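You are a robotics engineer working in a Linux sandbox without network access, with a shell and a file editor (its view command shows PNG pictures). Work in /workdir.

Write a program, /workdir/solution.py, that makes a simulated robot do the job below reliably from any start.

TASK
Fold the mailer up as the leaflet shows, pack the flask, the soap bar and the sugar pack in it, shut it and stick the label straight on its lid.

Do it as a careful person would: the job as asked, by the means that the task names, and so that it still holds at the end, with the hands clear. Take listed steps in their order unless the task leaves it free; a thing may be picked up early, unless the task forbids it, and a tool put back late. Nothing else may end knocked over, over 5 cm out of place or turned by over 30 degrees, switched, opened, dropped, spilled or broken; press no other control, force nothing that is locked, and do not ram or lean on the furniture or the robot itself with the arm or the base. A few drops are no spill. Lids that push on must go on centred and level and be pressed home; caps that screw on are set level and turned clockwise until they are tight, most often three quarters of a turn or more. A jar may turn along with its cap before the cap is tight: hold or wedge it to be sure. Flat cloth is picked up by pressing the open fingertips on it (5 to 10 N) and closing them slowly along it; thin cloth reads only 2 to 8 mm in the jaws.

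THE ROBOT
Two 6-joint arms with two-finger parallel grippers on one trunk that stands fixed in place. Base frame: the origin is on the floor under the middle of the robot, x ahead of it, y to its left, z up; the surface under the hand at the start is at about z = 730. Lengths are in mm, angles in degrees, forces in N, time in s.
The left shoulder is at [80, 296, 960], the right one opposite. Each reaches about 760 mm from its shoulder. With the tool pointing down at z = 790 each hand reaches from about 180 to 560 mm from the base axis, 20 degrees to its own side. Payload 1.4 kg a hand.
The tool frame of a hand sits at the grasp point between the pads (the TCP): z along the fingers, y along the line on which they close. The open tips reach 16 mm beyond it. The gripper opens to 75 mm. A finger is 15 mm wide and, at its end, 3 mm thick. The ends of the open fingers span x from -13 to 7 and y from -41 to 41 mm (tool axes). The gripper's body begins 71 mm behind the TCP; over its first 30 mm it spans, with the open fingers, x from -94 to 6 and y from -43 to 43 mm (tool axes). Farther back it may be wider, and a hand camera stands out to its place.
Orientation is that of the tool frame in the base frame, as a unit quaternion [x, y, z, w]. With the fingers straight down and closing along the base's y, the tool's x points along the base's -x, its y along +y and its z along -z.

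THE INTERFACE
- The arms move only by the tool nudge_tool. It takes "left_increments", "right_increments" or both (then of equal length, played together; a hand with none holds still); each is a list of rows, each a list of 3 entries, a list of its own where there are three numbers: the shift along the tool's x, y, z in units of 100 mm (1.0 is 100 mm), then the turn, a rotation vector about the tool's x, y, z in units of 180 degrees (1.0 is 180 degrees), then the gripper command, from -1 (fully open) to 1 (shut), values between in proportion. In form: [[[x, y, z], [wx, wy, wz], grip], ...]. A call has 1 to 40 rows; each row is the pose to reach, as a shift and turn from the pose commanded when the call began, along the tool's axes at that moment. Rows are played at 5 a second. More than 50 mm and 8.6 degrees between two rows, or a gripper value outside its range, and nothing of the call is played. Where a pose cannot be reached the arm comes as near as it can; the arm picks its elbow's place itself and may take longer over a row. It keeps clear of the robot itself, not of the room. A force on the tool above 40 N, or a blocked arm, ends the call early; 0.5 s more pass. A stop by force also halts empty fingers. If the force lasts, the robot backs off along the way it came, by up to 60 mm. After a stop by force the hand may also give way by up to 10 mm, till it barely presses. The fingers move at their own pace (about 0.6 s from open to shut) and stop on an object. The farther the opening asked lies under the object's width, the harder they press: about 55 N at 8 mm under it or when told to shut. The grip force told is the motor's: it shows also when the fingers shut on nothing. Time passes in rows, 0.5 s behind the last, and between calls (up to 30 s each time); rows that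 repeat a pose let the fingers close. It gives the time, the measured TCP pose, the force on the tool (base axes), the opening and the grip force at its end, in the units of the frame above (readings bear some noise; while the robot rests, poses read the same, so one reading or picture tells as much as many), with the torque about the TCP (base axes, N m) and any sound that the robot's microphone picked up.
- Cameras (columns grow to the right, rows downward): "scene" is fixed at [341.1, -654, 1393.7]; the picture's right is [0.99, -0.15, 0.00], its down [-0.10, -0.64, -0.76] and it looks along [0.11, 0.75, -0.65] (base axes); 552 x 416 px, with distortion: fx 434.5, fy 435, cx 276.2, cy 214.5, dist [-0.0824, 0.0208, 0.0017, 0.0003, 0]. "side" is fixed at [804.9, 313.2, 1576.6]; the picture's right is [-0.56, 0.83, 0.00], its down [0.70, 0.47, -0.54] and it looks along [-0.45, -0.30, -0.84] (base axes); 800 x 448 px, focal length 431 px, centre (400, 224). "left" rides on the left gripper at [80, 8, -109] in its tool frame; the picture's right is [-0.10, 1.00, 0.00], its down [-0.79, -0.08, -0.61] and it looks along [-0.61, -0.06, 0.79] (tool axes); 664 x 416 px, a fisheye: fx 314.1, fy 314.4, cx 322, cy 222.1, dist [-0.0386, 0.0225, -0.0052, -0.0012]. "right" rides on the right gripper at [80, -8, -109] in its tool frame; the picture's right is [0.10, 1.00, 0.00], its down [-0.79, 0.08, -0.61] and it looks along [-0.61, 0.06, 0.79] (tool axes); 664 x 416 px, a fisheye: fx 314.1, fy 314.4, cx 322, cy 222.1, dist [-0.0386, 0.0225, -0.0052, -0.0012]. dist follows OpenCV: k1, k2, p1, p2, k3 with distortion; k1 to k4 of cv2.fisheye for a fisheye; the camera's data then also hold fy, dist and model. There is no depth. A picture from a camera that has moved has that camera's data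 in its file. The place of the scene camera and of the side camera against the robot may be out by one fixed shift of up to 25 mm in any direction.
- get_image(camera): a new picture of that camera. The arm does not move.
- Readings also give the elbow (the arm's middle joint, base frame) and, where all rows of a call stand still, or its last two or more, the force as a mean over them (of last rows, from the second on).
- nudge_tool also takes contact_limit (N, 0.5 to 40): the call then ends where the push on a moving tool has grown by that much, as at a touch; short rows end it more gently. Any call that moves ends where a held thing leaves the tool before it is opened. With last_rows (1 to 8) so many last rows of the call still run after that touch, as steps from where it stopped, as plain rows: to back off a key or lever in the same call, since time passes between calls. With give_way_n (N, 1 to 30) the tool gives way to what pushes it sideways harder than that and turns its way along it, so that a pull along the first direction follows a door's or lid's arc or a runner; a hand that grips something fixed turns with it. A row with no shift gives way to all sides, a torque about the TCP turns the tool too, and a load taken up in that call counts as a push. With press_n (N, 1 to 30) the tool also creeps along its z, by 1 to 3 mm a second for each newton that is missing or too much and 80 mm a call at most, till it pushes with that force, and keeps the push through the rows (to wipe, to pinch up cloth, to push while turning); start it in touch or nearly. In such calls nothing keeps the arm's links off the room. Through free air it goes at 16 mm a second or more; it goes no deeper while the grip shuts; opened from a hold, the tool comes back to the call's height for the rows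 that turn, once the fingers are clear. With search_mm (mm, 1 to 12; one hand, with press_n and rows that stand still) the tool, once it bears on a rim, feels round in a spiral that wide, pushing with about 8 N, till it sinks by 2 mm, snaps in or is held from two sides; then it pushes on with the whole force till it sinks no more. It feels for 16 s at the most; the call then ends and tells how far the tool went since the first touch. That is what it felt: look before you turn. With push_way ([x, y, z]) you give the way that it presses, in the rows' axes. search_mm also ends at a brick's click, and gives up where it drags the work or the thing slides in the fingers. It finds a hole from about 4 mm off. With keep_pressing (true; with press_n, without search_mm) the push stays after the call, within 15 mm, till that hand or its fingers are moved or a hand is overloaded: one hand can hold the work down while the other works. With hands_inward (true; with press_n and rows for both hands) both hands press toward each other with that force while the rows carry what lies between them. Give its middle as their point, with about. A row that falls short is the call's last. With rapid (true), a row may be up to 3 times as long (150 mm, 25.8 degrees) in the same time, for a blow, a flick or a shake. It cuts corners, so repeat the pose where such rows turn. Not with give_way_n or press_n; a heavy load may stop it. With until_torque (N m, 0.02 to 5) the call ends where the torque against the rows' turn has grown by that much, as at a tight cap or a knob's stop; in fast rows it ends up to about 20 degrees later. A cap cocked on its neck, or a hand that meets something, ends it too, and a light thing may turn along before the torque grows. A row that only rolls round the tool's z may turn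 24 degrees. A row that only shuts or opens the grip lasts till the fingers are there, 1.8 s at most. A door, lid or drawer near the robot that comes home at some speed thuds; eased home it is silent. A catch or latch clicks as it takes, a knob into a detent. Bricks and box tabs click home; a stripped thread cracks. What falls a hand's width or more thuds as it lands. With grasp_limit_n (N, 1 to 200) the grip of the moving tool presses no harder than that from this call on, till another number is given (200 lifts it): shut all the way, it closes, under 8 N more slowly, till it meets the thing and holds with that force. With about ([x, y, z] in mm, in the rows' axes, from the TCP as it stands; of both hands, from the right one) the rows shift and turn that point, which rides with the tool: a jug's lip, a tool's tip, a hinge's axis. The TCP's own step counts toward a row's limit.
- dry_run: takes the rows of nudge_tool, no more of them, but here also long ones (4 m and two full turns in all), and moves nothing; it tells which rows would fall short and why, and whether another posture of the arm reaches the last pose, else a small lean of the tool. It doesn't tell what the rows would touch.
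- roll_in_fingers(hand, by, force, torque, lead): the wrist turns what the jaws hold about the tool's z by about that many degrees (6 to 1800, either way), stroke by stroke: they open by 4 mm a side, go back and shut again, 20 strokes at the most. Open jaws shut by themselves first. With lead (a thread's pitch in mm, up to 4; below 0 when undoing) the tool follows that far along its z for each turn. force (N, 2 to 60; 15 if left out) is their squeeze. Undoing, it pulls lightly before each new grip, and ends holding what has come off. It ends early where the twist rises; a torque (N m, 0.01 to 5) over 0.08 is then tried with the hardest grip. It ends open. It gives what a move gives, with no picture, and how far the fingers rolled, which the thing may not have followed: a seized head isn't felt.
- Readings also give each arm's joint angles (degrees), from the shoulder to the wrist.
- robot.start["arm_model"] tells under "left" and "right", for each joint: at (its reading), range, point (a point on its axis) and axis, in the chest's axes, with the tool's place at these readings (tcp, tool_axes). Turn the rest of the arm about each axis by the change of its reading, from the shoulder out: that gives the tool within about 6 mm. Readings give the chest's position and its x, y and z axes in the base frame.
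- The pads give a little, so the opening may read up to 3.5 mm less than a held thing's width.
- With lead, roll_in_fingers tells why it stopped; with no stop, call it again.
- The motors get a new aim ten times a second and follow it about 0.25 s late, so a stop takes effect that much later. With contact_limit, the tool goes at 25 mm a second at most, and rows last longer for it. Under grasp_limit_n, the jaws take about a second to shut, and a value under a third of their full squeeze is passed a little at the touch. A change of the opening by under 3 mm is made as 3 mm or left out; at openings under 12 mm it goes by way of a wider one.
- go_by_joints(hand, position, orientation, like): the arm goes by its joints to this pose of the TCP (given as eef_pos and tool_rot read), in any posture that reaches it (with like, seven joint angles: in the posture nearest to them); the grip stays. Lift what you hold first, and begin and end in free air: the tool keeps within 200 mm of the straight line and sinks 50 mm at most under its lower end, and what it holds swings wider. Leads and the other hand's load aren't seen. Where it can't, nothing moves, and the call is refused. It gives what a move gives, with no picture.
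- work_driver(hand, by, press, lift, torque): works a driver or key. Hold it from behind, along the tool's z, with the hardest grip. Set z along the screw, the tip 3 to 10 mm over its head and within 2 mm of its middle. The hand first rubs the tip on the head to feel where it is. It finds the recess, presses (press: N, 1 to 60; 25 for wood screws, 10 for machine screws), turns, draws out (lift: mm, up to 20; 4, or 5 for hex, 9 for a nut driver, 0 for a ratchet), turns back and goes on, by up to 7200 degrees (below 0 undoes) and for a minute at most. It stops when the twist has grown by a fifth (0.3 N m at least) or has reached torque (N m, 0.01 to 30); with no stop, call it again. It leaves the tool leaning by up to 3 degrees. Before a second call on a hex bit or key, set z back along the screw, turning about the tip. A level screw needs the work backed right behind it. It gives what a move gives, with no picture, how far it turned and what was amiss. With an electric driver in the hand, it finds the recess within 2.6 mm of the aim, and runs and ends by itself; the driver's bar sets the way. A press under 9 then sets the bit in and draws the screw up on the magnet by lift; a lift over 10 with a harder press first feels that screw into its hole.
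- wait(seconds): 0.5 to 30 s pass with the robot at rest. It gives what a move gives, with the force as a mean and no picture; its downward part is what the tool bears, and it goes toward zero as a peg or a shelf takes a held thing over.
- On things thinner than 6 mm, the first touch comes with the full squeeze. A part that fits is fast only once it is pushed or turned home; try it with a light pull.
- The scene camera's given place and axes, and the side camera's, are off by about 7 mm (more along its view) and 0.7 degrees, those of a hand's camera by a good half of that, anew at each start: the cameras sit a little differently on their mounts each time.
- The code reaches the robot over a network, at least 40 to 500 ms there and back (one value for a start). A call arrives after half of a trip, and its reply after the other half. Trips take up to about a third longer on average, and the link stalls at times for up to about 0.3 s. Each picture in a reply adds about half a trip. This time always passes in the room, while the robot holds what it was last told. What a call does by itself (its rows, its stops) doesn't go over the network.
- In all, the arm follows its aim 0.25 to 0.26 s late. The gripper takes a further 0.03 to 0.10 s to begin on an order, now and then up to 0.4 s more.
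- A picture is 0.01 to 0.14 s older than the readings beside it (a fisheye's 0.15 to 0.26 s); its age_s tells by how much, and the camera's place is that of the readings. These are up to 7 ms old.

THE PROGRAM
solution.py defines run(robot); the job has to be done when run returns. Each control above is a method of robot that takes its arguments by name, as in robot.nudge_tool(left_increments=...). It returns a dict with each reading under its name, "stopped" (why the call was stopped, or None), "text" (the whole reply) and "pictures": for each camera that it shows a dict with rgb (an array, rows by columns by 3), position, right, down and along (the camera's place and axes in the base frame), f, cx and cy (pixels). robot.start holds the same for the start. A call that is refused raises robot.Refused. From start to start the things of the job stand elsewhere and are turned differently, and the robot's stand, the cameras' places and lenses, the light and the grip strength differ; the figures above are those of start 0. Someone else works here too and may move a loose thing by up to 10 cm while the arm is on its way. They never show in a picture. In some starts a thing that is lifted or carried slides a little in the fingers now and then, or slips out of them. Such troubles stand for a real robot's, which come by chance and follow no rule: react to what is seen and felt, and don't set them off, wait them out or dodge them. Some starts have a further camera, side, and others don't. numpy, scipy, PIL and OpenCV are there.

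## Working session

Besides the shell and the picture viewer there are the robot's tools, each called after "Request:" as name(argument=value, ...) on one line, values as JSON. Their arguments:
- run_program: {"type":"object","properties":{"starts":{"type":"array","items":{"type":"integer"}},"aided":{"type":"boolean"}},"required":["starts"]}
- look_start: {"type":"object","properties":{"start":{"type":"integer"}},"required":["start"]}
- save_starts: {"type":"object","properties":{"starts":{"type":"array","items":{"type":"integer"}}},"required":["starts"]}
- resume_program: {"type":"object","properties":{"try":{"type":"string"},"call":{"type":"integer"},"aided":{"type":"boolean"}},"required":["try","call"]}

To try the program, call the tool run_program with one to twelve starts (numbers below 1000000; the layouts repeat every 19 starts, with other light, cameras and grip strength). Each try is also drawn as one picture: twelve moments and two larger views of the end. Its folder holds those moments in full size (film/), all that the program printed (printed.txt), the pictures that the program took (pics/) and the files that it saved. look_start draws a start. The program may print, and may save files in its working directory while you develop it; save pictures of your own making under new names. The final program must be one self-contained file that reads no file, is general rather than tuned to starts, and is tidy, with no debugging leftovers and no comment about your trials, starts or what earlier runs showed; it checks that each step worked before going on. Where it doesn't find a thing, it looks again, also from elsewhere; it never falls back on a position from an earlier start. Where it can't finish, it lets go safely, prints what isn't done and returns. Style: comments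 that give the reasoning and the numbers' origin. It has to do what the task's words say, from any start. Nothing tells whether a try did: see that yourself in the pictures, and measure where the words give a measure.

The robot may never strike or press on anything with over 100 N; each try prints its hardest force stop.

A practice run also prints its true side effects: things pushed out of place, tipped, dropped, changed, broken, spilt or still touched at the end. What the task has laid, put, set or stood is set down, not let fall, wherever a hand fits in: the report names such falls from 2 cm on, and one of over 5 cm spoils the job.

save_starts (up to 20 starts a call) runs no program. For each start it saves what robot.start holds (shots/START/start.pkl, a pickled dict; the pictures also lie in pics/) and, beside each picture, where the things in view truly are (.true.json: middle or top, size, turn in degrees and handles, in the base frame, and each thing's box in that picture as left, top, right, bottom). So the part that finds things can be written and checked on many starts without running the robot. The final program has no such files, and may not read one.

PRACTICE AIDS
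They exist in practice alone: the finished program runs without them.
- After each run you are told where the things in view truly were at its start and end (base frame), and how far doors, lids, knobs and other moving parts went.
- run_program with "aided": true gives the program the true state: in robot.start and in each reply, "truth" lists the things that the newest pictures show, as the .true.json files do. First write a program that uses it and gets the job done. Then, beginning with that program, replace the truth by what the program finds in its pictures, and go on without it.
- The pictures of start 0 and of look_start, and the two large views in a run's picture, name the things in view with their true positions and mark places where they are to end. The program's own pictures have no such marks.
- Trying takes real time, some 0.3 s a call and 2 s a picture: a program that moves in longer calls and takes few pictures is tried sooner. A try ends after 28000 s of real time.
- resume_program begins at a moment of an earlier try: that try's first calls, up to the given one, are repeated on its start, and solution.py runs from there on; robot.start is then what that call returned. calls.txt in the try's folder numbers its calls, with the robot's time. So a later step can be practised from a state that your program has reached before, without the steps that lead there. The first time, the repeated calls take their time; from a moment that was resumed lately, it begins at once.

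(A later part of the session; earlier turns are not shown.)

View /workdir/v/a.png

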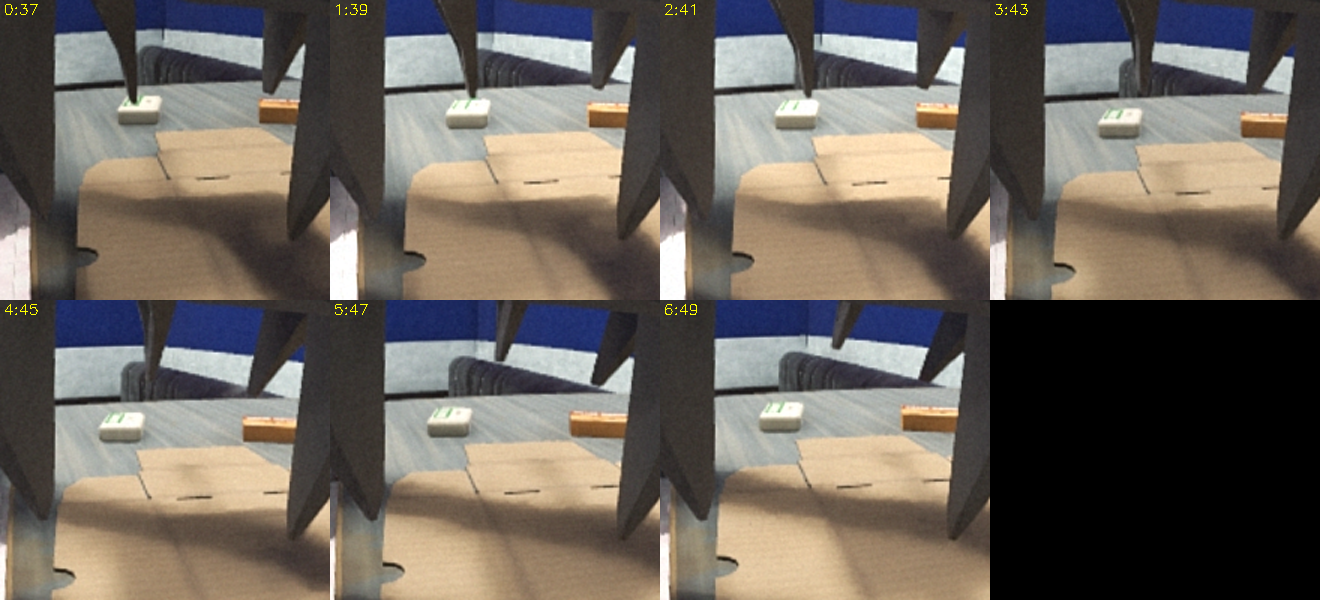

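```bash
cd /workdir && cat >> exp/common.py <<'EOF'
def rows_to(b, h, poses, opening):
    a = b.arms[h]; back = inv(a.read_pose(a.told)); out = []
    for T in poses:
        s = untwist(back @ T); out.append([(s[:3] / 100).tolist(), (s[3:] / 180).tolist(), 1 - opening / 37.5])
    return out
EOF
cat > exp/g1.py <<'EOF'
def experiment(d):
    b = d.restore(); d.strict = False
    def dry(tag, Ls, Rs, o=0):
        kw = {}
        if Ls: kw['left_increments'] = rows_to(b, 'left', Ls, o)
        if Rs: kw['right_increments'] = rows_to(b, 'right', Rs, o)
        d.say(tag); d.dry_run(**kw)
    for o in (0, 75):
        L = pose([380, 60, 760], ori(-40, 0)); 
        Rs = [pose([380, y, 760], ori(40, 0)) for y in (-300, -200, -150, -100, -50, 0, -300, 30)]
        dry(('down', o), [L] * len(Rs), Rs, o)
    L = pose([380, 60, 760], ori(-90, 30)); Rs = [pose([380, y, 760], ori(90, 30)) for y in (-200, -100, -50, 0, 50)]
    dry('lean30', [L] * len(Rs), Rs)
    L = pose([380, 60, 760], ori(-60, 50)); Rs = [pose([380, y, 760], ori(60, 50)) for y in (-200, -100, -50, 0, 50)]
    dry('lean50', [L] * len(Rs), Rs)
    dry('body', None, [pose([x, -100, 760], ori(60, 0)) for x in (350, 250, 200, 150, 100)])
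EOF
python3 tools/build.py g1 7 cal
```

```text
resume 007_start12 call 32
```

Request:
resume_program(try="007_start12", call=32)

```text
start 12: the program ran to its end; ended at 83 s after 5 calls; force stops 0; side effects: none; picture: runs/014_start12/film.png
truly, at the start (base frame, mm): mailer middle [333.0, 29.0, 731.0], turned -96.0 degrees; flask middle [311.0, 352.0, 740.0], turned 73.0 degrees; mailer inside top [337.0, 28.0, 733.0], turned -96.0 degrees; soap bar middle [614.0, 364.0, 740.0], turned 105.0 degrees; sugar pack middle [465.0, 290.0, 740.0], turned -25.0 degrees; label middle [519.0, -341.0, 805.0], turned -88.0 degrees; mailer left inner wall middle [355.0, 231.0, 731.0], turned to 0.0 degrees (shut 90.0, open 0.0); mailer right front ear middle [231.0, -87.0, 731.0], turned to -0.0 degrees (shut 90.0, open 0.0); mailer right outer wall middle [318.0, -106.0, 731.0], turned to -0.0 degrees (shut 90.0, open 0.0); mailer front wall middle [243.0, 38.0, 731.0], turned to 0.0 degrees (shut 90.0, open 0.0); mailer left wall top middle [351.0, 197.0, 731.0], turned to 0.0 degrees (shut 90.0, open 0.0); mailer right wall top middle [315.0, -140.0, 731.0], turned to 0.0 degrees (shut 90.0, open 0.0); mailer right inner wall middle [311.0, -174.0, 731.0], turned to 0.0 degrees (shut 90.0, open 0.0); mailer left outer wall middle [347.0, 163.0, 731.0], turned to -0.0 degrees (shut 90.0, open 0.0); mailer right back ear middle [408.0, -106.0, 731.0], turned to 0.0 degrees (shut 90.0, open 0.0); mailer back wall middle [423.0, 19.0, 731.0], turned to -0.0 degrees (shut 90.0, open 0.0)
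truly, at the end (base frame, mm): mailer middle [333.0, 29.0, 731.0], turned -96.0 degrees; flask middle [311.0, 352.0, 740.0], turned 73.0 degrees; mailer inside top [337.0, 28.0, 733.0], turned -96.0 degrees; soap bar middle [614.0, 364.0, 740.0], turned 105.0 degrees; sugar pack middle [465.0, 290.0, 740.0], turned -25.0 degrees; label middle [519.0, -341.0, 805.0], turned -88.0 degrees; mailer left inner wall middle [355.0, 231.0, 731.0], turned to 0.0 degrees (shut 90.0, open 0.0); mailer left wall top middle [351.0, 197.0, 731.0], turned to 0.0 degrees (shut 90.0, open 0.0); mailer right inner wall middle [311.0, -174.0, 731.0], turned to 0.0 degrees (shut 90.0, open 0.0); mailer left front ear middle [258.0, 163.0, 731.0], turned to -0.0 degrees (shut 90.0, open 0.0); mailer left outer wall middle [347.0, 163.0, 731.0], turned to -0.0 degrees (shut 90.0, open 0.0); mailer right wall top middle [315.0, -140.0, 731.0], turned to 0.0 degrees (shut 90.0, open 0.0); label feeder middle [578.0, -338.0, 767.0], turned -88.0 degrees; mailer left back ear middle [435.0, 144.0, 731.0], turned to 0.0 degrees (shut 90.0, open 0.0); mailer right outer wall middle [318.0, -106.0, 731.0], turned to -0.0 degrees (shut 90.0, open 0.0); mailer right back ear middle [408.0, -106.0, 731.0], turned to 0.0 degrees (shut 90.0, open 0.0)
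truly, parts that move: mailer left inner wall turns from 90 (shut) to 0 (open) degrees: 0 at the start, 0 to 0 on the way, 0 at the end; mailer right front ear turns from 90 (shut) to 0 (open) degrees: -0 at the start, -0 to -0 on the way, -0 at the end; mailer right outer wall turns from 90 (shut) to 0 (open) degrees: -0 at the start, -0 to -0 on the way, -0 at the end; mailer front wall turns from 90 (shut) to 0 (open) degrees: 0 at the start, 0 to 0 on the way, 0 at the end; mailer left wall top turns from 90 (shut) to 0 (open) degrees: 0 at the start, 0 to 0 on the way, 0 at the end; mailer right wall top turns from 90 (shut) to 0 (open) degrees: 0 at the start, 0 to 0 on the way, 0 at the end; mailer right inner wall turns from 90 (shut) to 0 (open) degrees: 0 at the start, 0 to 0 on the way, 0 at the end; mailer left outer wall turns from 90 (shut) to 0 (open) degrees: -0 at the start, -0 to -0 on the way, -0 at the end
```

```bash
cd /workdir && cat runs/014*/log.txt
```

```text
[32] ('down', 0)
[33] ODD None ['right hand would fall short: row 4, 5, 6, 7, 8 (row 4: the arm would meet the other arm; short by 42.0 mm and 0.0 degrees; another posture of the arm reaches the last pose)']
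[33] ('down', 75)
[34] ODD None ['right hand would fall short: row 4, 5, 6, 7, 8 (row 4: the arm would meet the other arm; short by 42.0 mm and 0.0 degrees; another posture of the arm reaches the last pose)']
[34] lean30
[35] ODD None ['right hand would fall short: row 5 (row 5: the arm would meet the other arm; short by 54.0 mm and 0.0 degrees; another posture of the arm reaches the last pose)']
[35] lean50
[36] ODD None ['every row is in reach']
[36] body
[37] ODD None ["right hand would fall short: row 3, 4, 5 (row 3: the arm would meet the robot's body; short by 22.0 mm and 0.0 degrees; no clear posture reaches the last pose from here)"]
```

```bash
cd /workdir && sed -i "s/\[260, -90, 130\], \[0, -70, 0\]/[320, -70, 130], [0, -70, 0]/; s/b.picture('right')$/b.picture('left'); b.picture('right')/" exp/p2.py && python3 tools/build.py p2 7 cal && python3 tools/mock.py
```

```text
resume 007_start12 call 32
mock ok, calls 24
```

Request:
resume_program(try="007_start12", call=32, aided=true)

```text
start 12: the program ran to its end; ended at 120 s after 24 calls; force stops 0; side effects: po box is still touched; po box front is still touched; picture: runs/015_start12/film.png
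truly, at the start (base frame, mm): mailer middle [333.0, 29.0, 731.0], turned -96.0 degrees; flask middle [311.0, 352.0, 740.0], turned 73.0 degrees; mailer inside top [337.0, 28.0, 733.0], turned -96.0 degrees; soap bar middle [614.0, 364.0, 740.0], turned 105.0 degrees; sugar pack middle [465.0, 290.0, 740.0], turned -25.0 degrees; label middle [519.0, -341.0, 805.0], turned -88.0 degrees; mailer left inner wall middle [355.0, 231.0, 731.0], turned to 0.0 degrees (shut 90.0, open 0.0); mailer right front ear middle [231.0, -87.0, 731.0], turned to -0.0 degrees (shut 90.0, open 0.0); mailer right outer wall middle [318.0, -106.0, 731.0], turned to -0.0 degrees (shut 90.0, open 0.0); mailer front wall middle [243.0, 38.0, 731.0], turned to 0.0 degrees (shut 90.0, open 0.0); mailer left wall top middle [351.0, 197.0, 731.0], turned to 0.0 degrees (shut 90.0, open 0.0); mailer right wall top middle [315.0, -140.0, 731.0], turned to 0.0 degrees (shut 90.0, open 0.0); mailer right inner wall middle [311.0, -174.0, 731.0], turned to 0.0 degrees (shut 90.0, open 0.0); mailer left outer wall middle [347.0, 163.0, 731.0], turned to -0.0 degrees (shut 90.0, open 0.0); mailer right back ear middle [408.0, -106.0, 731.0], turned to 0.0 degrees (shut 90.0, open 0.0); mailer back wall middle [423.0, 19.0, 731.0], turned to -0.0 degrees (shut 90.0, open 0.0)
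truly, at the end (base frame, mm): mailer middle [334.0, 28.0, 732.0], turned -96.0 degrees; flask middle [311.0, 352.0, 740.0], turned 73.0 degrees; mailer inside top [338.0, 28.0, 733.0], turned -96.0 degrees; soap bar middle [614.0, 364.0, 740.0], turned 105.0 degrees; sugar pack middle [465.0, 290.0, 740.0], turned -25.0 degrees; label middle [519.0, -341.0, 805.0], turned -88.0 degrees; mailer front wall middle [244.0, 38.0, 732.0], turned to 0.0 degrees (shut 90.0, open 0.0); mailer left front ear middle [259.0, 163.0, 732.0], turned to 0.0 degrees (shut 90.0, open 0.0); mailer right front ear middle [232.0, -88.0, 732.0], turned to 0.0 degrees (shut 90.0, open 0.0); mailer right inner wall middle [312.0, -175.0, 732.0], turned to -0.0 degrees (shut 90.0, open 0.0); mailer right wall top middle [316.0, -141.0, 732.0], turned to -0.0 degrees (shut 90.0, open 0.0); mailer left outer wall middle [348.0, 162.0, 732.0], turned to 0.0 degrees (shut 90.0, open 0.0); mailer right outer wall middle [320.0, -106.0, 732.0], turned to 0.0 degrees (shut 90.0, open 0.0); mailer left wall top middle [352.0, 197.0, 732.0], turned to -0.0 degrees (shut 90.0, open 0.0); mailer left inner wall middle [356.0, 231.0, 732.0], turned to -0.0 degrees (shut 90.0, open 0.0); mailer back wall middle [424.0, 18.0, 732.0], turned to -0.0 degrees (shut 90.0, open 0.0)
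truly, parts that move: mailer left inner wall turns from 90 (shut) to 0 (open) degrees: 0 at the start, 0 to 0 on the way, -0 at the end; mailer right front ear turns from 90 (shut) to 0 (open) degrees: -0 at the start, -0 to -0 on the way, 0 at the end; mailer right outer wall turns from 90 (shut) to 0 (open) degrees: -0 at the start, -0 to -0 on the way, 0 at the end; mailer front wall turns from 90 (shut) to 0 (open) degrees: 0 at the start, 0 to 0 on the way, 0 at the end; mailer left wall top turns from 90 (shut) to 0 (open) degrees: 0 at the start, 0 to 0 on the way, -0 at the end; mailer right wall top turns from 90 (shut) to 0 (open) degrees: 0 at the start, 0 to 0 on the way, -0 at the end; mailer right inner wall turns from 90 (shut) to 0 (open) degrees: 0 at the start, 0 to 0 on the way, -0 at the end; mailer left outer wall turns from 90 (shut) to 0 (open) degrees: -0 at the start, -0 to -0 on the way, 0 at the end
```

```bash
cd /workdir && cat runs/015*/log.txt; python3 tools/pics.py 15 left 4 1.2 : 200,120,480,300
```

```text
[38] down 74.9 0.0 [-52.7 -55.8   3.6] [ -52.8 -130.6   -1. ] [-0.3  2.9 13.7] M[333.0, 29.0, 731.0] -96.0 t0 fw=0 lfe=-0 liw=0 low=-0 lwt=0 rbe=0 rfe=-0 riw=0 row=-0 rwt=0
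[38] MARK down
[41] (-4, 69) 69.1 0.3 [-53.4 -59.5   2.4] [ -53.3 -128.5   -0.8] [-4.1  4.3  8.6] M[333.0, 29.0, 731.0] -96.0 t0 fw=0 lfe=-0 liw=0 low=-0 lwt=0 rbe=0 rfe=-0 riw=0 row=-0 rwt=0
[44] (-4, 64) 63.4 0.1 [-53.2 -61.9   1.5] [ -53.3 -125.2   -1. ] [-5.2  5.3 10. ] M[332.0, 29.0, 732.0] -96.0 t0 fw=0 lfe=0 liw=-0 low=0 lwt=-0 rbe=0 rfe=0 riw=-0 row=0 rwt=0
[47] (2, 61) 59.8 0.0 [-52.  -59.6   2.2] [ -51.3 -119.3    5.2] [-6.3  4.5  8.1] M[334.0, 28.0, 732.0] -96.0 t0 bw=-0 fw=0 lfe=0 liw=-0 low=0 lwt=-0 rfe=0 riw=-0 row=0 rwt=-0
[50] (8, 58) 59.8 0.0 [-52.5 -59.7   2. ] [ -52.  -118.7   11.7] [-5.4  4.4  7.5] M[334.0, 28.0, 732.0] -96.0 t0 bw=-0 fw=0 lfe=0 liw=-0 low=0 lwt=-0 rfe=0 riw=-0 row=0 rwt=0
[53] (14, 55) 56.6 0.0 [-53.4 -60.    2.4] [ -52.8 -114.5   17.7] [-5.1  3.6  7.1] M[334.0, 28.0, 732.0] -96.0 t0 bw=-0 fw=0 lfe=0 liw=-0 low=0 lwt=-0 rfe=0 riw=-0 row=0 rwt=-0
[56] (20, 52) 53.4 0.1 [-53.5 -60.9   2.8] [ -52.9 -110.5   22.5] [-6.7  2.6  5.9] M[334.0, 28.0, 732.0] -96.0 t0 bw=-0 fw=0 lfe=0 liw=-0 low=0 lwt=-0 rfe=0 riw=-0 row=0 rwt=-0
7
```

View /workdir/v/a.png

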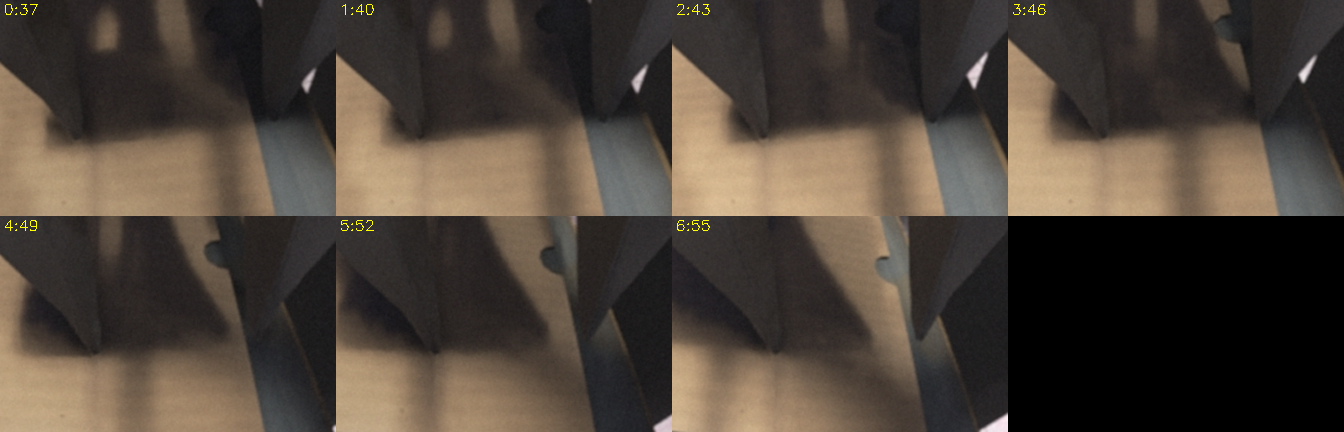

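```bash
cd /workdir && cat > exp/p3.py <<'EOF'
def experiment(d):
    b = d.restore(); tr = b.tracker; M = tr.M; look = looker(d, b); L = b.arms['left']
    RH = M[:3,:3].T @ ori(50, 20)
    b.go('right', pose([330, -200, 900], ori(30, 0)), hand_at(M, [60, 0, 30], RH), opening=0)
    b.go('right', hand_at(M, [60, 0, 8], RH), hand_at(M, [60, 0, -20], RH), speed=8)
    d.say(b.arms['right'].force)
    R = axes([0, 0, -1], [0, -1, 0]); sgn = -np.sign(R[0, 1])
    def T(lean, X, Z): return hand_at(M, [X, 0, Z], rot('y', -lean) @ R, [0, sgn * 37.5, 16])
    def st(tag):
        b.picture('left')
        d.say(tag, L.squeeze, where(b, 'left', M, [0, sgn * L.width / 2, 16]), L.force, d.angles())
    for lean in (10, 30, 50):
        b.go('left', T(lean, -250, 40))
        b.go('left', T(lean, -248, 8), T(lean, -248, -2), speed=6); st((lean, 'down'))
        b.go('left', T(lean, -232, -2), speed=3); st((lean, 'in'))
        b.go('left', T(lean, -226, -2), speed=3); st((lean, 'in2'))
        b.go('left', T(lean, -224, 12), speed=3); st((lean, 'up'))
        b.go('left', T(lean, -255, 12)); st((lean, 'out'))
EOF
python3 tools/build.py p3 7 cal && python3 tools/mock.py
```

```text
resume 007_start12 call 32
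mock ok, calls 35
```

Request:
resume_program(try="007_start12", call=32, aided=true)

```text
start 12: the program ran to its end; ended at 143 s after 35 calls; force stops 0; side effects: po box is still touched; picture: runs/016_start12/film.png
truly, at the start (base frame, mm): mailer middle [333.0, 29.0, 731.0], turned -96.0 degrees; flask middle [311.0, 352.0, 740.0], turned 73.0 degrees; mailer inside top [337.0, 28.0, 733.0], turned -96.0 degrees; soap bar middle [614.0, 364.0, 740.0], turned 105.0 degrees; sugar pack middle [465.0, 290.0, 740.0], turned -25.0 degrees; label middle [519.0, -341.0, 805.0], turned -88.0 degrees; mailer left inner wall middle [355.0, 231.0, 731.0], turned to 0.0 degrees (shut 90.0, open 0.0); mailer right front ear middle [231.0, -87.0, 731.0], turned to -0.0 degrees (shut 90.0, open 0.0); mailer right outer wall middle [318.0, -106.0, 731.0], turned to -0.0 degrees (shut 90.0, open 0.0); mailer front wall middle [243.0, 38.0, 731.0], turned to 0.0 degrees (shut 90.0, open 0.0); mailer left wall top middle [351.0, 197.0, 731.0], turned to 0.0 degrees (shut 90.0, open 0.0); mailer right wall top middle [315.0, -140.0, 731.0], turned to 0.0 degrees (shut 90.0, open 0.0); mailer right inner wall middle [311.0, -174.0, 731.0], turned to 0.0 degrees (shut 90.0, open 0.0); mailer left outer wall middle [347.0, 163.0, 731.0], turned to -0.0 degrees (shut 90.0, open 0.0); mailer right back ear middle [408.0, -106.0, 731.0], turned to 0.0 degrees (shut 90.0, open 0.0); mailer back wall middle [423.0, 19.0, 731.0], turned to -0.0 degrees (shut 90.0, open 0.0)
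truly, at the end (base frame, mm): mailer middle [333.0, 29.0, 731.0], turned -96.0 degrees; flask middle [311.0, 352.0, 740.0], turned 73.0 degrees; mailer inside top [337.0, 29.0, 733.0], turned -96.0 degrees; soap bar middle [614.0, 364.0, 740.0], turned 105.0 degrees; sugar pack middle [465.0, 290.0, 740.0], turned -25.0 degrees; label middle [519.0, -341.0, 805.0], turned -88.0 degrees; mailer left inner wall middle [355.0, 232.0, 733.0], turned to 1.1 degrees (shut 90.0, open 0.0); mailer right outer wall middle [319.0, -105.0, 731.0], turned to 0.0 degrees (shut 90.0, open 0.0); mailer left wall top middle [351.0, 198.0, 732.0], turned to 0.9 degrees (shut 90.0, open 0.0); mailer right wall top middle [315.0, -140.0, 732.0], turned to -0.0 degrees (shut 90.0, open 0.0); mailer right front ear middle [231.0, -87.0, 731.0], turned to 0.0 degrees (shut 90.0, open 0.0); mailer right back ear middle [409.0, -106.0, 731.0], turned to 0.0 degrees (shut 90.0, open 0.0); mailer front wall middle [244.0, 39.0, 731.0], turned to 0.0 degrees (shut 90.0, open 0.0); mailer left outer wall middle [348.0, 163.0, 731.0], turned to -0.0 degrees (shut 90.0, open 0.0); mailer back wall middle [423.0, 19.0, 731.0], turned to 0.0 degrees (shut 90.0, open 0.0); mailer right inner wall middle [312.0, -174.0, 732.0], turned to -0.0 degrees (shut 90.0, open 0.0)
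truly, parts that move: mailer left inner wall turns from 90 (shut) to 0 (open) degrees: 0 at the start, 0 to 2.1 on the way, 1.1 at the end; mailer right front ear turns from 90 (shut) to 0 (open) degrees: -0 at the start, -0 to -0 on the way, 0 at the end; mailer right outer wall turns from 90 (shut) to 0 (open) degrees: -0 at the start, -0 to -0 on the way, 0 at the end; mailer front wall turns from 90 (shut) to 0 (open) degrees: 0 at the start, 0 to 0 on the way, 0 at the end; mailer left wall top turns from 90 (shut) to 0 (open) degrees: 0 at the start, 0 to 2.5 on the way, 0.9 at the end; mailer right wall top turns from 90 (shut) to 0 (open) degrees: 0 at the start, 0 to 0 on the way, -0 at the end; mailer right inner wall turns from 90 (shut) to 0 (open) degrees: 0 at the start, 0 to 0 on the way, -0 at the end; mailer left outer wall turns from 90 (shut) to 0 (open) degrees: -0 at the start, -0 to 5.5 on the way, -0 at the end
```

```bash
cd /workdir && cat runs/016*/log.txt; python3 tools/pics.py 16 left 5 0.9 : 170,100,480,330
```

```text
[34] [-5.2 -6.8 24. ]
[37] (10, 'down') 0.0 [-245.8   -1.8   -0.4] [0.8 0.4 6.4] M[333.0, 29.0, 731.0] -96.0 t0 bw=0 fw=0 lfe=-0 liw=0 low=-0 lwt=-0 rbe=0 rfe=0 row=0 rwt=-0
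[39] (10, 'in') 0.1 [-235.8   -0.5   -0.4] [-0.8  2.2  2. ] M[333.0, 29.0, 731.0] -96.0 t0 fw=0 lbe=-0 lfe=-0 liw=0 low=-0 lwt=-0 rbe=0 rfe=0 row=0 rwt=-0
[41] (10, 'in2') 0.3 [-234.4   -0.7   -0.3] [-1.2  3.8  2.2] M[333.0, 29.0, 731.0] -96.0 t0 fw=0 lbe=-0 lfe=-0 liw=-0 low=0 lwt=-0 rbe=0 rfe=0 row=0 rwt=-0
[43] (10, 'up') 0.1 [-233.8   -1.2   12.3] [-0.3  2.6 -4.3] M[333.0, 29.0, 731.0] -96.0 t0 bw=0 fw=0 lbe=-0 liw=2 low=4 lwt=2 rbe=0 rfe=0 row=0 rwt=-0
[45] (10, 'out') 0.0 [-256.     1.3   10.6] [-6.5 -0.6  2.2] M[333.0, 29.0, 731.0] -96.0 t0 bw=0 fw=0 lbe=-0 liw=1 low=0 lwt=1 rbe=0 rfe=0 row=0 rwt=-0
[48] (30, 'down') 0.1 [-249.2   -0.5    0.7] [1.4 3.4 6.2] M[333.0, 29.0, 731.0] -96.0 t0 bw=0 fw=0 lbe=-0 liw=1 low=0 lwt=1 rbe=0 rfe=0 row=0 rwt=-0
[50] (30, 'in') 0.1 [-240.7    1.5    0.6] [5.1 5.3 1.2] M[333.0, 29.0, 731.0] -96.0 t0 bw=0 fw=0 lbe=-0 liw=1 low=0 lwt=1 rbe=0 rfe=0 row=0 rwt=-0
[52] (30, 'in2') 0.0 [-234.2    2.8    0.5] [4.7 3.8 0.1] M[333.0, 29.0, 731.0] -96.0 t0 bw=0 fw=0 lbe=-0 liw=1 low=0 lwt=1 rbe=0 rfe=0 row=0 rwt=-0
[54] (30, 'up') 0.0 [-233.5    2.3    8.8] [-0.6  3.6 -4.6] M[333.0, 29.0, 731.0] -96.0 t0 bw=0 fw=0 lbe=-0 liw=1 low=3 lwt=2 rbe=0 rfe=0 row=0 rwt=-0
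[56] (30, 'out') 0.0 [-258.7   -0.3   12.3] [-5.9 -1.   1.7] M[333.0, 29.0, 731.0] -96.0 t0 bw=0 fw=0 liw=1 low=0 lwt=1 rbe=0 rfe=0 riw=-0 row=0 rwt=-0
[59] (50, 'down') 0.1 [-248.4   -3.5    1. ] [-7.2 -2.   5. ] M[333.0, 29.0, 731.0] -96.0 t0 bw=0 fw=0 liw=1 low=0 lwt=1 rbe=0 rfe=0 riw=-0 row=0 rwt=-0
[61] (50, 'in') 0.1 [-238.4    1.1    0.8] [ 4.5  5.9 -0.5] M[333.0, 29.0, 731.0] -96.0 t0 bw=0 fw=0 lbe=-0 liw=1 low=0 lwt=1 rbe=0 rfe=0 row=0 rwt=-0
[63] (50, 'in2') 0.1 [-231.4    1.7    1.4] [ 5.6  4.6 -0.4] M[333.0, 29.0, 731.0] -96.0 t0 bw=0 fw=0 lbe=-0 liw=1 low=2 lwt=1 rbe=0 rfe=0 row=0 rwt=-0
[65] (50, 'up') 0.1 [-227.7    0.6   10.2] [ 6.2  3.2 -3.7] M[333.0, 29.0, 731.0] -96.0 t0 bw=0 fw=0 lbe=-0 liw=2 low=6 lwt=2 rbe=0 rfe=0 row=0 rwt=-0
[67] (50, 'out') 0.0 [-256.7    0.7   12.5] [-7.  -3.7  2.3] M[333.0, 29.0, 731.0] -96.0 t0 bw=0 fw=0 liw=1 low=-0 lwt=1 rbe=0 rfe=0 riw=-0 row=0 rwt=-0
15
```

```bash
cd /workdir
cat > exp/p4.py <<'EOF'
def experiment(d):
    b = d.restore(); tr = b.tracker; M = tr.M; look = looker(d, b); L = b.arms['left']
    RH = M[:3,:3].T @ ori(60, 35)
    b.go('right', pose([330, -200, 900], ori(30, 0)), hand_at(M, [80, 0, 30], RH), opening=0)
    b.go('right', hand_at(M, [80, 0, 8], RH), hand_at(M, [80, 0, -12], RH), speed=8)
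    R = axes([0, 0, -1], [0, -1, 0])
    def T(lean, X, Z): return hand_at(M, [X, 0, Z], rot('y', -lean) @ R)
    def st(tag):
        b.picture('left'); a = d.angles(); b.picture('scene')
        d.say(tag, where(b, 'left', M), L.force, a)
    lean = 50
    b.go('left', T(lean, -250, 40), opening=0)
    b.go('left', T(lean, -248, 8), T(lean, -248, -1), speed=6); st((lean, 'down'))
    b.go('left', T(lean, -226, -1), speed=3); st((lean, 'in2'))
    b.go('left', T(lean, -222, 12), speed=3); st((lean, 'up'))
    b.go('left', T(lean, -200, 12), speed=4); st((lean, 'under'))
    b.go('left', T(lean, -160, 8), speed=6); st((lean, 'under2'))
    d.mark('under')
    def arc(t): return T(np.interp(t, [0, 70, 140, 180], [50, 50, 0, 0]), -103.3 - 50 * np.cos(np.radians(t)), 1.5 + 50 * np.sin(np.radians(t)))
    now = 10
    for top in (60, 90, 120, 150):
        b.go('left', *[arc(t) for t in np.arange(now, top + 1, 10)], speed=10); st((top, 'held'))
        now = max(10, top - 70)
        b.go('left', *[arc(t) for t in np.arange(top, now - 1, -10)], speed=10); st((top, 'free'))
    d.wait(seconds=20); st('later')
EOF
python3 tools/build.py p4 7 cal && python3 tools/mock.py
```

```text
resume 007_start12 call 32
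mock ok, calls 45
```

Request:
resume_program(try="007_start12", call=32, aided=true)

```text
start 12: the program ran to its end; ended at 178 s after 45 calls; force stops 0; side effects: po box is still touched; picture: runs/017_start12/film.png
truly, at the start (base frame, mm): mailer middle [333.0, 29.0, 731.0], turned -96.0 degrees; flask middle [311.0, 352.0, 740.0], turned 73.0 degrees; mailer inside top [337.0, 28.0, 733.0], turned -96.0 degrees; soap bar middle [614.0, 364.0, 740.0], turned 105.0 degrees; sugar pack middle [465.0, 290.0, 740.0], turned -25.0 degrees; label middle [519.0, -341.0, 805.0], turned -88.0 degrees; mailer left inner wall middle [355.0, 231.0, 731.0], turned to 0.0 degrees (shut 90.0, open 0.0); mailer right front ear middle [231.0, -87.0, 731.0], turned to -0.0 degrees (shut 90.0, open 0.0); mailer right outer wall middle [318.0, -106.0, 731.0], turned to -0.0 degrees (shut 90.0, open 0.0); mailer front wall middle [243.0, 38.0, 731.0], turned to 0.0 degrees (shut 90.0, open 0.0); mailer left wall top middle [351.0, 197.0, 731.0], turned to 0.0 degrees (shut 90.0, open 0.0); mailer right wall top middle [315.0, -140.0, 731.0], turned to 0.0 degrees (shut 90.0, open 0.0); mailer right inner wall middle [311.0, -174.0, 731.0], turned to 0.0 degrees (shut 90.0, open 0.0); mailer left outer wall middle [347.0, 163.0, 731.0], turned to -0.0 degrees (shut 90.0, open 0.0); mailer right back ear middle [408.0, -106.0, 731.0], turned to 0.0 degrees (shut 90.0, open 0.0); mailer back wall middle [423.0, 19.0, 731.0], turned to -0.0 degrees (shut 90.0, open 0.0)
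truly, at the end (base frame, mm): mailer middle [347.0, 44.0, 731.0], turned -96.0 degrees; flask middle [311.0, 352.0, 740.0], turned 73.0 degrees; mailer inside top [351.0, 44.0, 733.0], turned -96.0 degrees; soap bar middle [614.0, 364.0, 740.0], turned 105.0 degrees; sugar pack middle [465.0, 290.0, 740.0], turned -25.0 degrees; label middle [519.0, -341.0, 805.0], turned -88.0 degrees; mailer right outer wall middle [334.0, -90.0, 732.0], turned to 0.0 degrees (shut 90.0, open 0.0); mailer left outer wall middle [361.0, 178.0, 732.0], turned to 0.0 degrees (shut 90.0, open 0.0); mailer right wall top middle [330.0, -125.0, 732.0], turned to -0.0 degrees (shut 90.0, open 0.0); mailer left wall top middle [364.0, 213.0, 732.0], turned to -0.0 degrees (shut 90.0, open 0.0); mailer right front ear middle [246.0, -72.0, 732.0], turned to 0.0 degrees (shut 90.0, open 0.0); mailer right back ear middle [423.0, -90.0, 732.0], turned to 0.0 degrees (shut 90.0, open 0.0); mailer left front ear middle [271.0, 179.0, 732.0], turned to 0.0 degrees (shut 90.0, open 0.0); mailer right inner wall middle [327.0, -159.0, 732.0], turned to -0.0 degrees (shut 90.0, open 0.0); mailer left inner wall middle [368.0, 247.0, 732.0], turned to 0.0 degrees (shut 90.0, open 0.0); mailer left back ear middle [448.0, 161.0, 732.0], turned to 0.0 degrees (shut 90.0, open 0.0)
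truly, parts that move: mailer left inner wall turns from 90 (shut) to 0 (open) degrees: 0 at the start, 0 to 0 on the way, 0 at the end; mailer right front ear turns from 90 (shut) to 0 (open) degrees: -0 at the start, -0 to -0 on the way, 0 at the end; mailer right outer wall turns from 90 (shut) to 0 (open) degrees: -0 at the start, -0 to -0 on the way, 0 at the end; mailer front wall turns from 90 (shut) to 0 (open) degrees: 0 at the start, 0 to 0 on the way, 0 at the end; mailer left wall top turns from 90 (shut) to 0 (open) degrees: 0 at the start, 0 to 0 on the way, -0 at the end; mailer right wall top turns from 90 (shut) to 0 (open) degrees: 0 at the start, 0 to 0 on the way, -0 at the end; mailer right inner wall turns from 90 (shut) to 0 (open) degrees: 0 at the start, 0 to 0 on the way, -0 at the end; mailer left outer wall turns from 90 (shut) to 0 (open) degrees: -0 at the start, -0 to -0 on the way, 0 at the end
```

```bash
cd /workdir && cat runs/017*/log.txt; python3 tools/pics.py 17 scene 5 1.2 : 150,80,380,300
```

```text
[38] (50, 'down') [-247.1   -0.4    3.1] [-6.8 -2.   4.8] M[346.0, 43.0, 731.0] -96.0 t0 bw=-0 fw=0 liw=-0 low=-0 lwt=-0 rbe=0 rfe=0 riw=-0 row=0 rwt=-0
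[41] (50, 'in2') [-223.3   -1.6    3. ] [ 5.2  3.8 -2.6] M[346.0, 43.0, 731.0] -96.0 t0 fw=0 lfe=0 liw=0 low=-0 lwt=-0 rbe=0 rfe=0 riw=-0 row=0 rwt=-0
[44] (50, 'up') [-220.5   -1.    12.7] [ 5.1  4.  -4. ] M[346.0, 43.0, 731.0] -96.0 t0 fw=0 lfe=0 liw=0 low=0 lwt=-0 rbe=0 rfe=0 riw=-0 row=0 rwt=-0
[47] (50, 'under') [-201.4   -1.1   10.4] [ 5.5  3.5 -4.4] M[346.0, 43.0, 731.0] -96.0 t0 lbe=0 lfe=0 liw=0 low=0 lwt=-0 rbe=0 rfe=0 riw=-0 row=0 rwt=-0
[50] (50, 'under2') [-160.7   -1.1    6. ] [ 6.2  3.4 -4.4] M[346.0, 43.0, 731.0] -96.0 t0 lbe=0 lfe=0 liw=0 low=0 lwt=-0 rbe=0 rfe=0 riw=-0 row=0 rwt=-0
[50] MARK under
[53] (60, 'held') [-129.6   -0.3   44. ] [ 5.5  2.2 -3.7] M[346.0, 43.0, 731.0] -96.0 t0 lbe=0 lfe=0 liw=0 low=0 lwt=-0 rbe=0 rfe=0 riw=-0 row=0 rwt=-0
[56] (60, 'free') [-151.7    1.1   10.6] [-5.7 -1.8  3.5] M[346.0, 43.0, 731.0] -96.0 t0 lbe=0 lfe=0 liw=0 low=0 lwt=-0 rbe=0 rfe=0 riw=-0 row=0 rwt=-0
[59] (90, 'held') [-103.2    0.5   53.1] [ 0.4  1.8 -2. ] M[346.0, 43.0, 731.0] -96.0 t0 lbe=0 lfe=0 liw=0 low=0 lwt=-0 rbe=0 rfe=0 riw=-0 row=0 rwt=-0
[62] (90, 'free') [-153.2    0.6   15.1] [-5.3 -2.4  2.8] M[347.0, 44.0, 731.0] -96.0 t0 lbe=0 lfe=0 liw=0 low=0 lwt=-0 rbe=0 rfe=0 riw=-0 row=0 rwt=-0
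[65] (120, 'held') [-77.8  -1.2  43.4] [-6.3  2.1  1.6] M[347.0, 44.0, 731.0] -96.0 t0 fw=0 lbe=0 lfe=0 low=0 lwt=-0 rbe=0 rfe=0 riw=-0 row=0 rwt=-0
[68] (120, 'free') [-139.1   -1.3   34.6] [-5.2 -2.1  1.6] M[347.0, 44.0, 731.0] -96.0 t0 lbe=0 lfe=0 liw=0 low=0 lwt=-0 rbe=0 rfe=0 riw=-0 row=0 rwt=-0
[71] (150, 'held') [-57.5   0.1  26. ] [-4.8  3.4  0.8] M[347.0, 44.0, 731.0] -96.0 t0 bw=0 fw=0 lfe=0 low=0 lwt=-0 rbe=0 rfe=0 riw=-0 row=0 rwt=-0
[74] (150, 'free') [-114.8    1.    49.6] [-4.5 -1.5  1.9] M[347.0, 44.0, 731.0] -96.0 t0 lbe=0 lfe=0 liw=0 low=0 lwt=-0 rbe=0 rfe=0 riw=-0 row=0 rwt=-0
[77] later [-114.8    1.    49.6] [-4.5 -1.5  1.9] M[347.0, 44.0, 731.0] -96.0 t0 lbe=0 lfe=0 liw=0 low=0 lwt=-0 rbe=0 rfe=0 riw=-0 row=0 rwt=-0
14
```

```bash
cd /workdir && cat runs/017*/calls.txt | sed -n 30,40p; python3 - <<'EOF'
import sys; sys.path.insert(0,'tools')
from lib import *
b=bot_from(7,'cal'); M=b.tracker.M
for run in (16,17):
  for name,kw,r,ex in log(run)[1:6]:
    if name!='nudge_tool': continue
    out=[]
    for h in HANDS:
        a=b.arms[h]; q=np.array(r[h+'_joint angles'])[a.USED]
        out+=[apply(inv(M)@a.true_pose(q,0),[0,0,16]), r[h+'_force']]
    print(run,*out,[ (t['centre']) for t in r.get('truth',[]) if t['name']=='mailer'])
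EOF
python3 -c "
import cv2,glob
fs=sorted(glob.glob('/workdir/runs/017*/film/*')); print(fs)"
```

```text
30 78.8 s nudge_tool
31 79.2 s get_image
32 80.1 s get_image
33 85.4 s nudge_tool
34 88.0 s nudge_tool
35 91.7 s nudge_tool
36 94.7 s nudge_tool
37 95.2 s get_image
38 95.9 s get_image
39 99.2 s nudge_tool
40 99.7 s get_image
16 [-345.03  -80.34  200.99] [-5.5, -2.2, -1.4] [62.14 -0.13 30.34] [-2.2, -2.8, 2.2] [[333.0, 29.0, 731.0]]
16 [-345.03  -80.34  200.99] [-5.4, -1.5, -2.1] [64.4  -1.75  4.  ] [-5.2, -6.8, 24.0] [[333.0, 29.0, 731.0]]
16 [-208.49   -0.14   47.17] [-5.8, 1.8, 2.1] [64.4  -1.75  4.  ] [-4.8, -6.4, 25.1] [[333.0, 29.0, 731.0]]
16 [-208.39   -1.93    5.86] [0.8, 0.4, 6.4] [64.19 -2.03  3.99] [-4.4, -6.8, 23.4] [[333.0, 29.0, 731.0]]
17 [-345.03  -80.34  200.99] [-5.5, -2.2, -1.4] [84.34 -2.93 27.77] [0.9, 0.1, 2.8] [[333.0, 29.0, 731.0]]
17 [-345.03  -80.34  200.99] [-5.3, -1.5, -2.1] [69.12  9.    5.25] [-5.8, -6.7, 18.1] [[345.0, 42.0, 731.0]]
17 [-249.6     0.16   38.75] [-6.5, -1.4, 3.1] [68.83  9.29  5.02] [-5.5, -6.6, 17.7] [[346.0, 43.0, 731.0]]
17 [-247.46    0.06    2.97] [-6.8, -2.0, 4.8] [68.26  9.83  5.43] [-5.3, -6.7, 16.6] [[346.0, 43.0, 731.0]]
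['/workdir/runs/017_start12/film/00_79s.png', '/workdir/runs/017_start12/film/01_92s.png', '/workdir/runs/017_start12/film/02_96s.png', '/workdir/runs/017_start12/film/03_104s.png', '/workdir/runs/017_start12/film/04_113s.png', '/workdir/runs/017_start12/film/05_117s.png', '/workdir/runs/017_start12/film/06_126s.png', '/workdir/runs/017_start12/film/07_131s.png', '/workdir/runs/017_start12/film/08_143s.png', '/workdir/runs/017_start12/film/09_155s.png', '/workdir/runs/017_start12/film/10_177s.png', '/workdir/runs/017_start12/film/11_178s.png']
```

```bash
cd /workdir && python3 - <<'EOF'
import sys; sys.path.insert(0,'tools')
from lib import *
b=bot_from(7,'cal')
for h in HANDS:
  a=b.arms[h]; X=[];Y=[]
  for run in (7,10,15,16,17):
    L=log(run)
    for (name,kw,r,ex),(n2,k2,r2,ex2) in zip(L[1:],L[2:]):
        if name!='nudge_tool' or not ex: continue
        q=np.array(r[h+'_joint angles'])[a.USED]; J=a.jacobian(q).copy(); J[:3]/=1000
        tau=J.T@np.r_[r[h+'_force'],r[h+'_moment']]
        X.append(np.radians(ex[h]['told']-q)); Y.append(tau)
  X=np.array(X);Y=np.array(Y)
  for j in range(6):
    p=np.polyfit(X[:,j],Y[:,j],1); print(h,j,p,'res',np.std(Y[:,j]-np.polyval(p,X[:,j])).round(3),'range deg',np.degrees([X[:,j].min(),X[:,j].max()]))
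EOF
```

```text
left 0 [-69.99  -0.04] res 0.503 range deg [-0.85  1.22]
left 1 [-21.6   -0.19] res 1.073 range deg [-2.01  3.48]
left 2 [-99.2    0.26] res 0.781 range deg [-1.91  1.35]
left 3 [-7.15  0.44] res 1.177 range deg [-3.42  1.14]
left 4 [-13.55   0.04] res 0.25 range deg [-2.13  1.06]
left 5 [-12.68   0.01] res 0.117 range deg [-1.73  1.14]
right 0 [-22.35  -0.17] res 0.218 range deg [-0.53  0.8 ]
right 1 [-77.55   0.83] res 0.774 range deg [-1.83  5.57]
right 2 [-87.42   0.01] res 0.605 range deg [-1.37  1.02]
right 3 [-9.27  0.16] res 0.703 range deg [-5.91  1.27]
right 4 [-9.47  0.12] res 0.155 range deg [-0.94  0.95]
right 5 [-10.35   0.03] res 0.068 range deg [-0.83  0.87]
```

```bash
cd /workdir && python3 - <<'EOF'
s=open('src/bot.py').read()
s=s.replace("def move(self, paths, openings=None, speed=25, hold=2, **options):","def move(self, paths, openings=None, pushes=None, speed=25, hold=2, **options):")
s=s.replace("""            commands[hand] = self.lead(arm, qs)
""","""            before = getattr(arm, 'push', np.zeros(3))
            arm.push = np.array((pushes or {}).get(hand, before), float)
            forces = np.linspace(before, arm.push, len(qs) + 1)[1:]
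            commands[hand] = [c + arm.give(q, f) for c, q, f in zip(self.lead(arm, qs), qs, forces)]
""")
s=s.replace("""    def go(self, hand, *path, opening=None, **options):
        return self.move({hand: path}, {} if opening is None else {hand: opening}, **options)""","""    def go(self, hand, *path, opening=None, push=None, **options):
        return self.move({hand: path}, {} if opening is None else {hand: opening},
                         {} if push is None else {hand: push}, **options)""")
open('src/bot.py','w').write(s)
s=open('src/arm.py').read()
s=s.replace("""    def solve(self""","""    def give(self, q, force):
        \"\"\"How far the command has to lie beyond q (degrees) for the fingertips to exert this force.\"\"\"
        T, p, a = self.chain(q)
        return np.degrees(np.cross(a, apply(T, [0, 0, 16]) - p) @ force / 1000 / STIFFNESS)

    def solve(self""").replace("""ARM_SPREAD = np""","""STIFFNESS = np.array([80, 80, 80, 10, 10, 10])            # N m per radian, from force against lag
ARM_SPREAD = np""",1)
open('src/arm.py','w').write(s)
s=open('exp/p4.py').read()
s=s.replace("b.go('right', hand_at(M, [80, 0, 8], RH), hand_at(M, [80, 0, -12], RH), speed=8)","b.go('right', hand_at(M, [80, 0, 8], RH), hand_at(M, [80, 0, 1], RH), speed=5); b.go('right', hand_at(M, [80, 0, 1], RH), push=[0, 0, -12], hold=4); d.say(where(b, 'right', M), b.arms['right'].force, d.angles())")
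open('exp/p4.py','w').write(s)
EOF
python3 tools/build.py p4 7 cal && python3 tools/mock.py
```

```text
resume 007_start12 call 32
ROW TOO LONG [56.   11.03]
mock ok, calls 46
```

Request:
resume_program(try="007_start12", call=32, aided=true)

```text
start 12: the program ran to its end; ended at 89 s after 3 calls; force stops 0; side effects: po box is still touched; picture: runs/018_start12/film.png
truly, at the start (base frame, mm): mailer middle [333.0, 29.0, 731.0], turned -96.0 degrees; flask middle [311.0, 352.0, 740.0], turned 73.0 degrees; mailer inside top [337.0, 28.0, 733.0], turned -96.0 degrees; soap bar middle [614.0, 364.0, 740.0], turned 105.0 degrees; sugar pack middle [465.0, 290.0, 740.0], turned -25.0 degrees; label middle [519.0, -341.0, 805.0], turned -88.0 degrees; mailer left inner wall middle [355.0, 231.0, 731.0], turned to 0.0 degrees (shut 90.0, open 0.0); mailer right front ear middle [231.0, -87.0, 731.0], turned to -0.0 degrees (shut 90.0, open 0.0); mailer right outer wall middle [318.0, -106.0, 731.0], turned to -0.0 degrees (shut 90.0, open 0.0); mailer front wall middle [243.0, 38.0, 731.0], turned to 0.0 degrees (shut 90.0, open 0.0); mailer left wall top middle [351.0, 197.0, 731.0], turned to 0.0 degrees (shut 90.0, open 0.0); mailer right wall top middle [315.0, -140.0, 731.0], turned to 0.0 degrees (shut 90.0, open 0.0); mailer right inner wall middle [311.0, -174.0, 731.0], turned to 0.0 degrees (shut 90.0, open 0.0); mailer left outer wall middle [347.0, 163.0, 731.0], turned to -0.0 degrees (shut 90.0, open 0.0); mailer right back ear middle [408.0, -106.0, 731.0], turned to 0.0 degrees (shut 90.0, open 0.0); mailer back wall middle [423.0, 19.0, 731.0], turned to -0.0 degrees (shut 90.0, open 0.0)
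truly, at the end (base frame, mm): mailer middle [336.0, 32.0, 731.0], turned -96.0 degrees; flask middle [311.0, 352.0, 740.0], turned 73.0 degrees; mailer inside top [340.0, 31.0, 733.0], turned -96.0 degrees; soap bar middle [614.0, 364.0, 740.0], turned 105.0 degrees; sugar pack middle [465.0, 290.0, 740.0], turned -25.0 degrees; label middle [519.0, -341.0, 805.0], turned -88.0 degrees; mailer right outer wall middle [322.0, -102.0, 732.0], turned to 0.0 degrees (shut 90.0, open 0.0); mailer right wall top middle [319.0, -137.0, 732.0], turned to -0.0 degrees (shut 90.0, open 0.0); mailer right front ear middle [234.0, -84.0, 732.0], turned to 0.0 degrees (shut 90.0, open 0.0); mailer right back ear middle [412.0, -103.0, 732.0], turned to 0.0 degrees (shut 90.0, open 0.0); mailer right inner wall middle [315.0, -171.0, 732.0], turned to -0.0 degrees (shut 90.0, open 0.0); mailer front wall middle [247.0, 41.0, 732.0], turned to 0.0 degrees (shut 90.0, open 0.0); mailer back wall middle [427.0, 22.0, 731.0], turned to -0.0 degrees (shut 90.0, open 0.0); mailer right lid wing middle [503.0, -102.0, 732.0], turned to 0.0 degrees (shut 90.0, open 0.0); mailer lid middle [515.0, 13.0, 731.0], turned to 0.0 degrees (shut 90.0, open 0.0); mailer left outer wall middle [351.0, 166.0, 732.0], turned to 0.0 degrees (shut 90.0, open 0.0)
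truly, parts that move: mailer left inner wall turns from 90 (shut) to 0 (open) degrees: 0 at the start, 0 to 0 on the way, 0 at the end; mailer right front ear turns from 90 (shut) to 0 (open) degrees: -0 at the start, -0 to -0 on the way, 0 at the end; mailer right outer wall turns from 90 (shut) to 0 (open) degrees: -0 at the start, -0 to -0 on the way, 0 at the end; mailer front wall turns from 90 (shut) to 0 (open) degrees: 0 at the start, 0 to 0 on the way, 0 at the end; mailer left wall top turns from 90 (shut) to 0 (open) degrees: 0 at the start, 0 to 0 on the way, 0 at the end; mailer right wall top turns from 90 (shut) to 0 (open) degrees: 0 at the start, 0 to 0 on the way, -0 at the end; mailer right inner wall turns from 90 (shut) to 0 (open) degrees: 0 at the start, 0 to 0 on the way, -0 at the end; mailer left outer wall turns from 90 (shut) to 0 (open) degrees: -0 at the start, -0 to -0 on the way, 0 at the end
```

```bash
cd /workdir && cat runs/018*/log.txt; python3 tools/pics.py 18 scene 5 1.2 : 150,80,380,300
```

```text
[34]   File "solution.py", line 742, in experiment
    b.go('right', hand_at(M, [80, 0, 8], RH), hand_at(M, [80, 0, 1], RH), speed=5); b.go('right', hand_at(M, [80, 0, 1], RH), push=[0, 0, -12], hold=4
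Refused: row 1 steps farther than a row can; nothing movedTraceback (most recent call last):
  File "/workdir/tools/pics.py", line 17, in <module>
    save(sheet(ims,n)); print(len(ims))
         ~~~~~^^^^^^^
  File "/workdir/tools/lib.py", line 11, in sheet
    h=max(i.shape[0] for i in ims); w=max(i.shape[1] for i in ims)
ValueError: max() iterable argument is empty
```

```bash
cd /workdir && python3 - <<'EOF'
s=open('src/bot.py').read()
old=s[s.index("        count = len(next(iter(commands.values())))"):s.index("        for first in range(0, count, 40):")]
new='''        tables = {hand: np.c_[[self.arms[hand].told, *commands[hand]], [self.arms[hand].opening, *openings[hand]]] for hand in commands}
        poses = [[self.arms[hand].read_pose(row[:6]) for row in table] for hand, table in tables.items()]
        lengths = np.max([[np.divide(gap(A, B), (45, 7.5)) for A, B in zip(p, p[1:])] for p in poses], (0, 2))
        at = np.concatenate([i + np.arange(1, n + 1) / n for i, n in enumerate(lengths.astype(int) + 1)])
        tables = {hand: np.array([np.interp(at, np.arange(len(table)), c) for c in table.T]).T for hand, table in tables.items()}
        commands, openings = {hand: t[:, :6] for hand, t in tables.items()}, {hand: t[:, 6].tolist() for hand, t in tables.items()}
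        count = len(at)
'''
s=s.replace(old,new)
s=s.replace("""            count = int(max(max(gaps[0], jaws) / speed, gaps[1] / min(5, speed / 2))) + 1
""","""            count = max(int(max(max(gaps[0], jaws) / speed, gaps[1] / min(5, speed / 2))) + 1, 4 if pushes and legs == 1 else 1)
""")
open('src/bot.py','w').write(s)
EOF
python3 tools/build.py p4 7 cal && python3 tools/mock.py
```

```text
resume 007_start12 call 32
mock ok, calls 46
```

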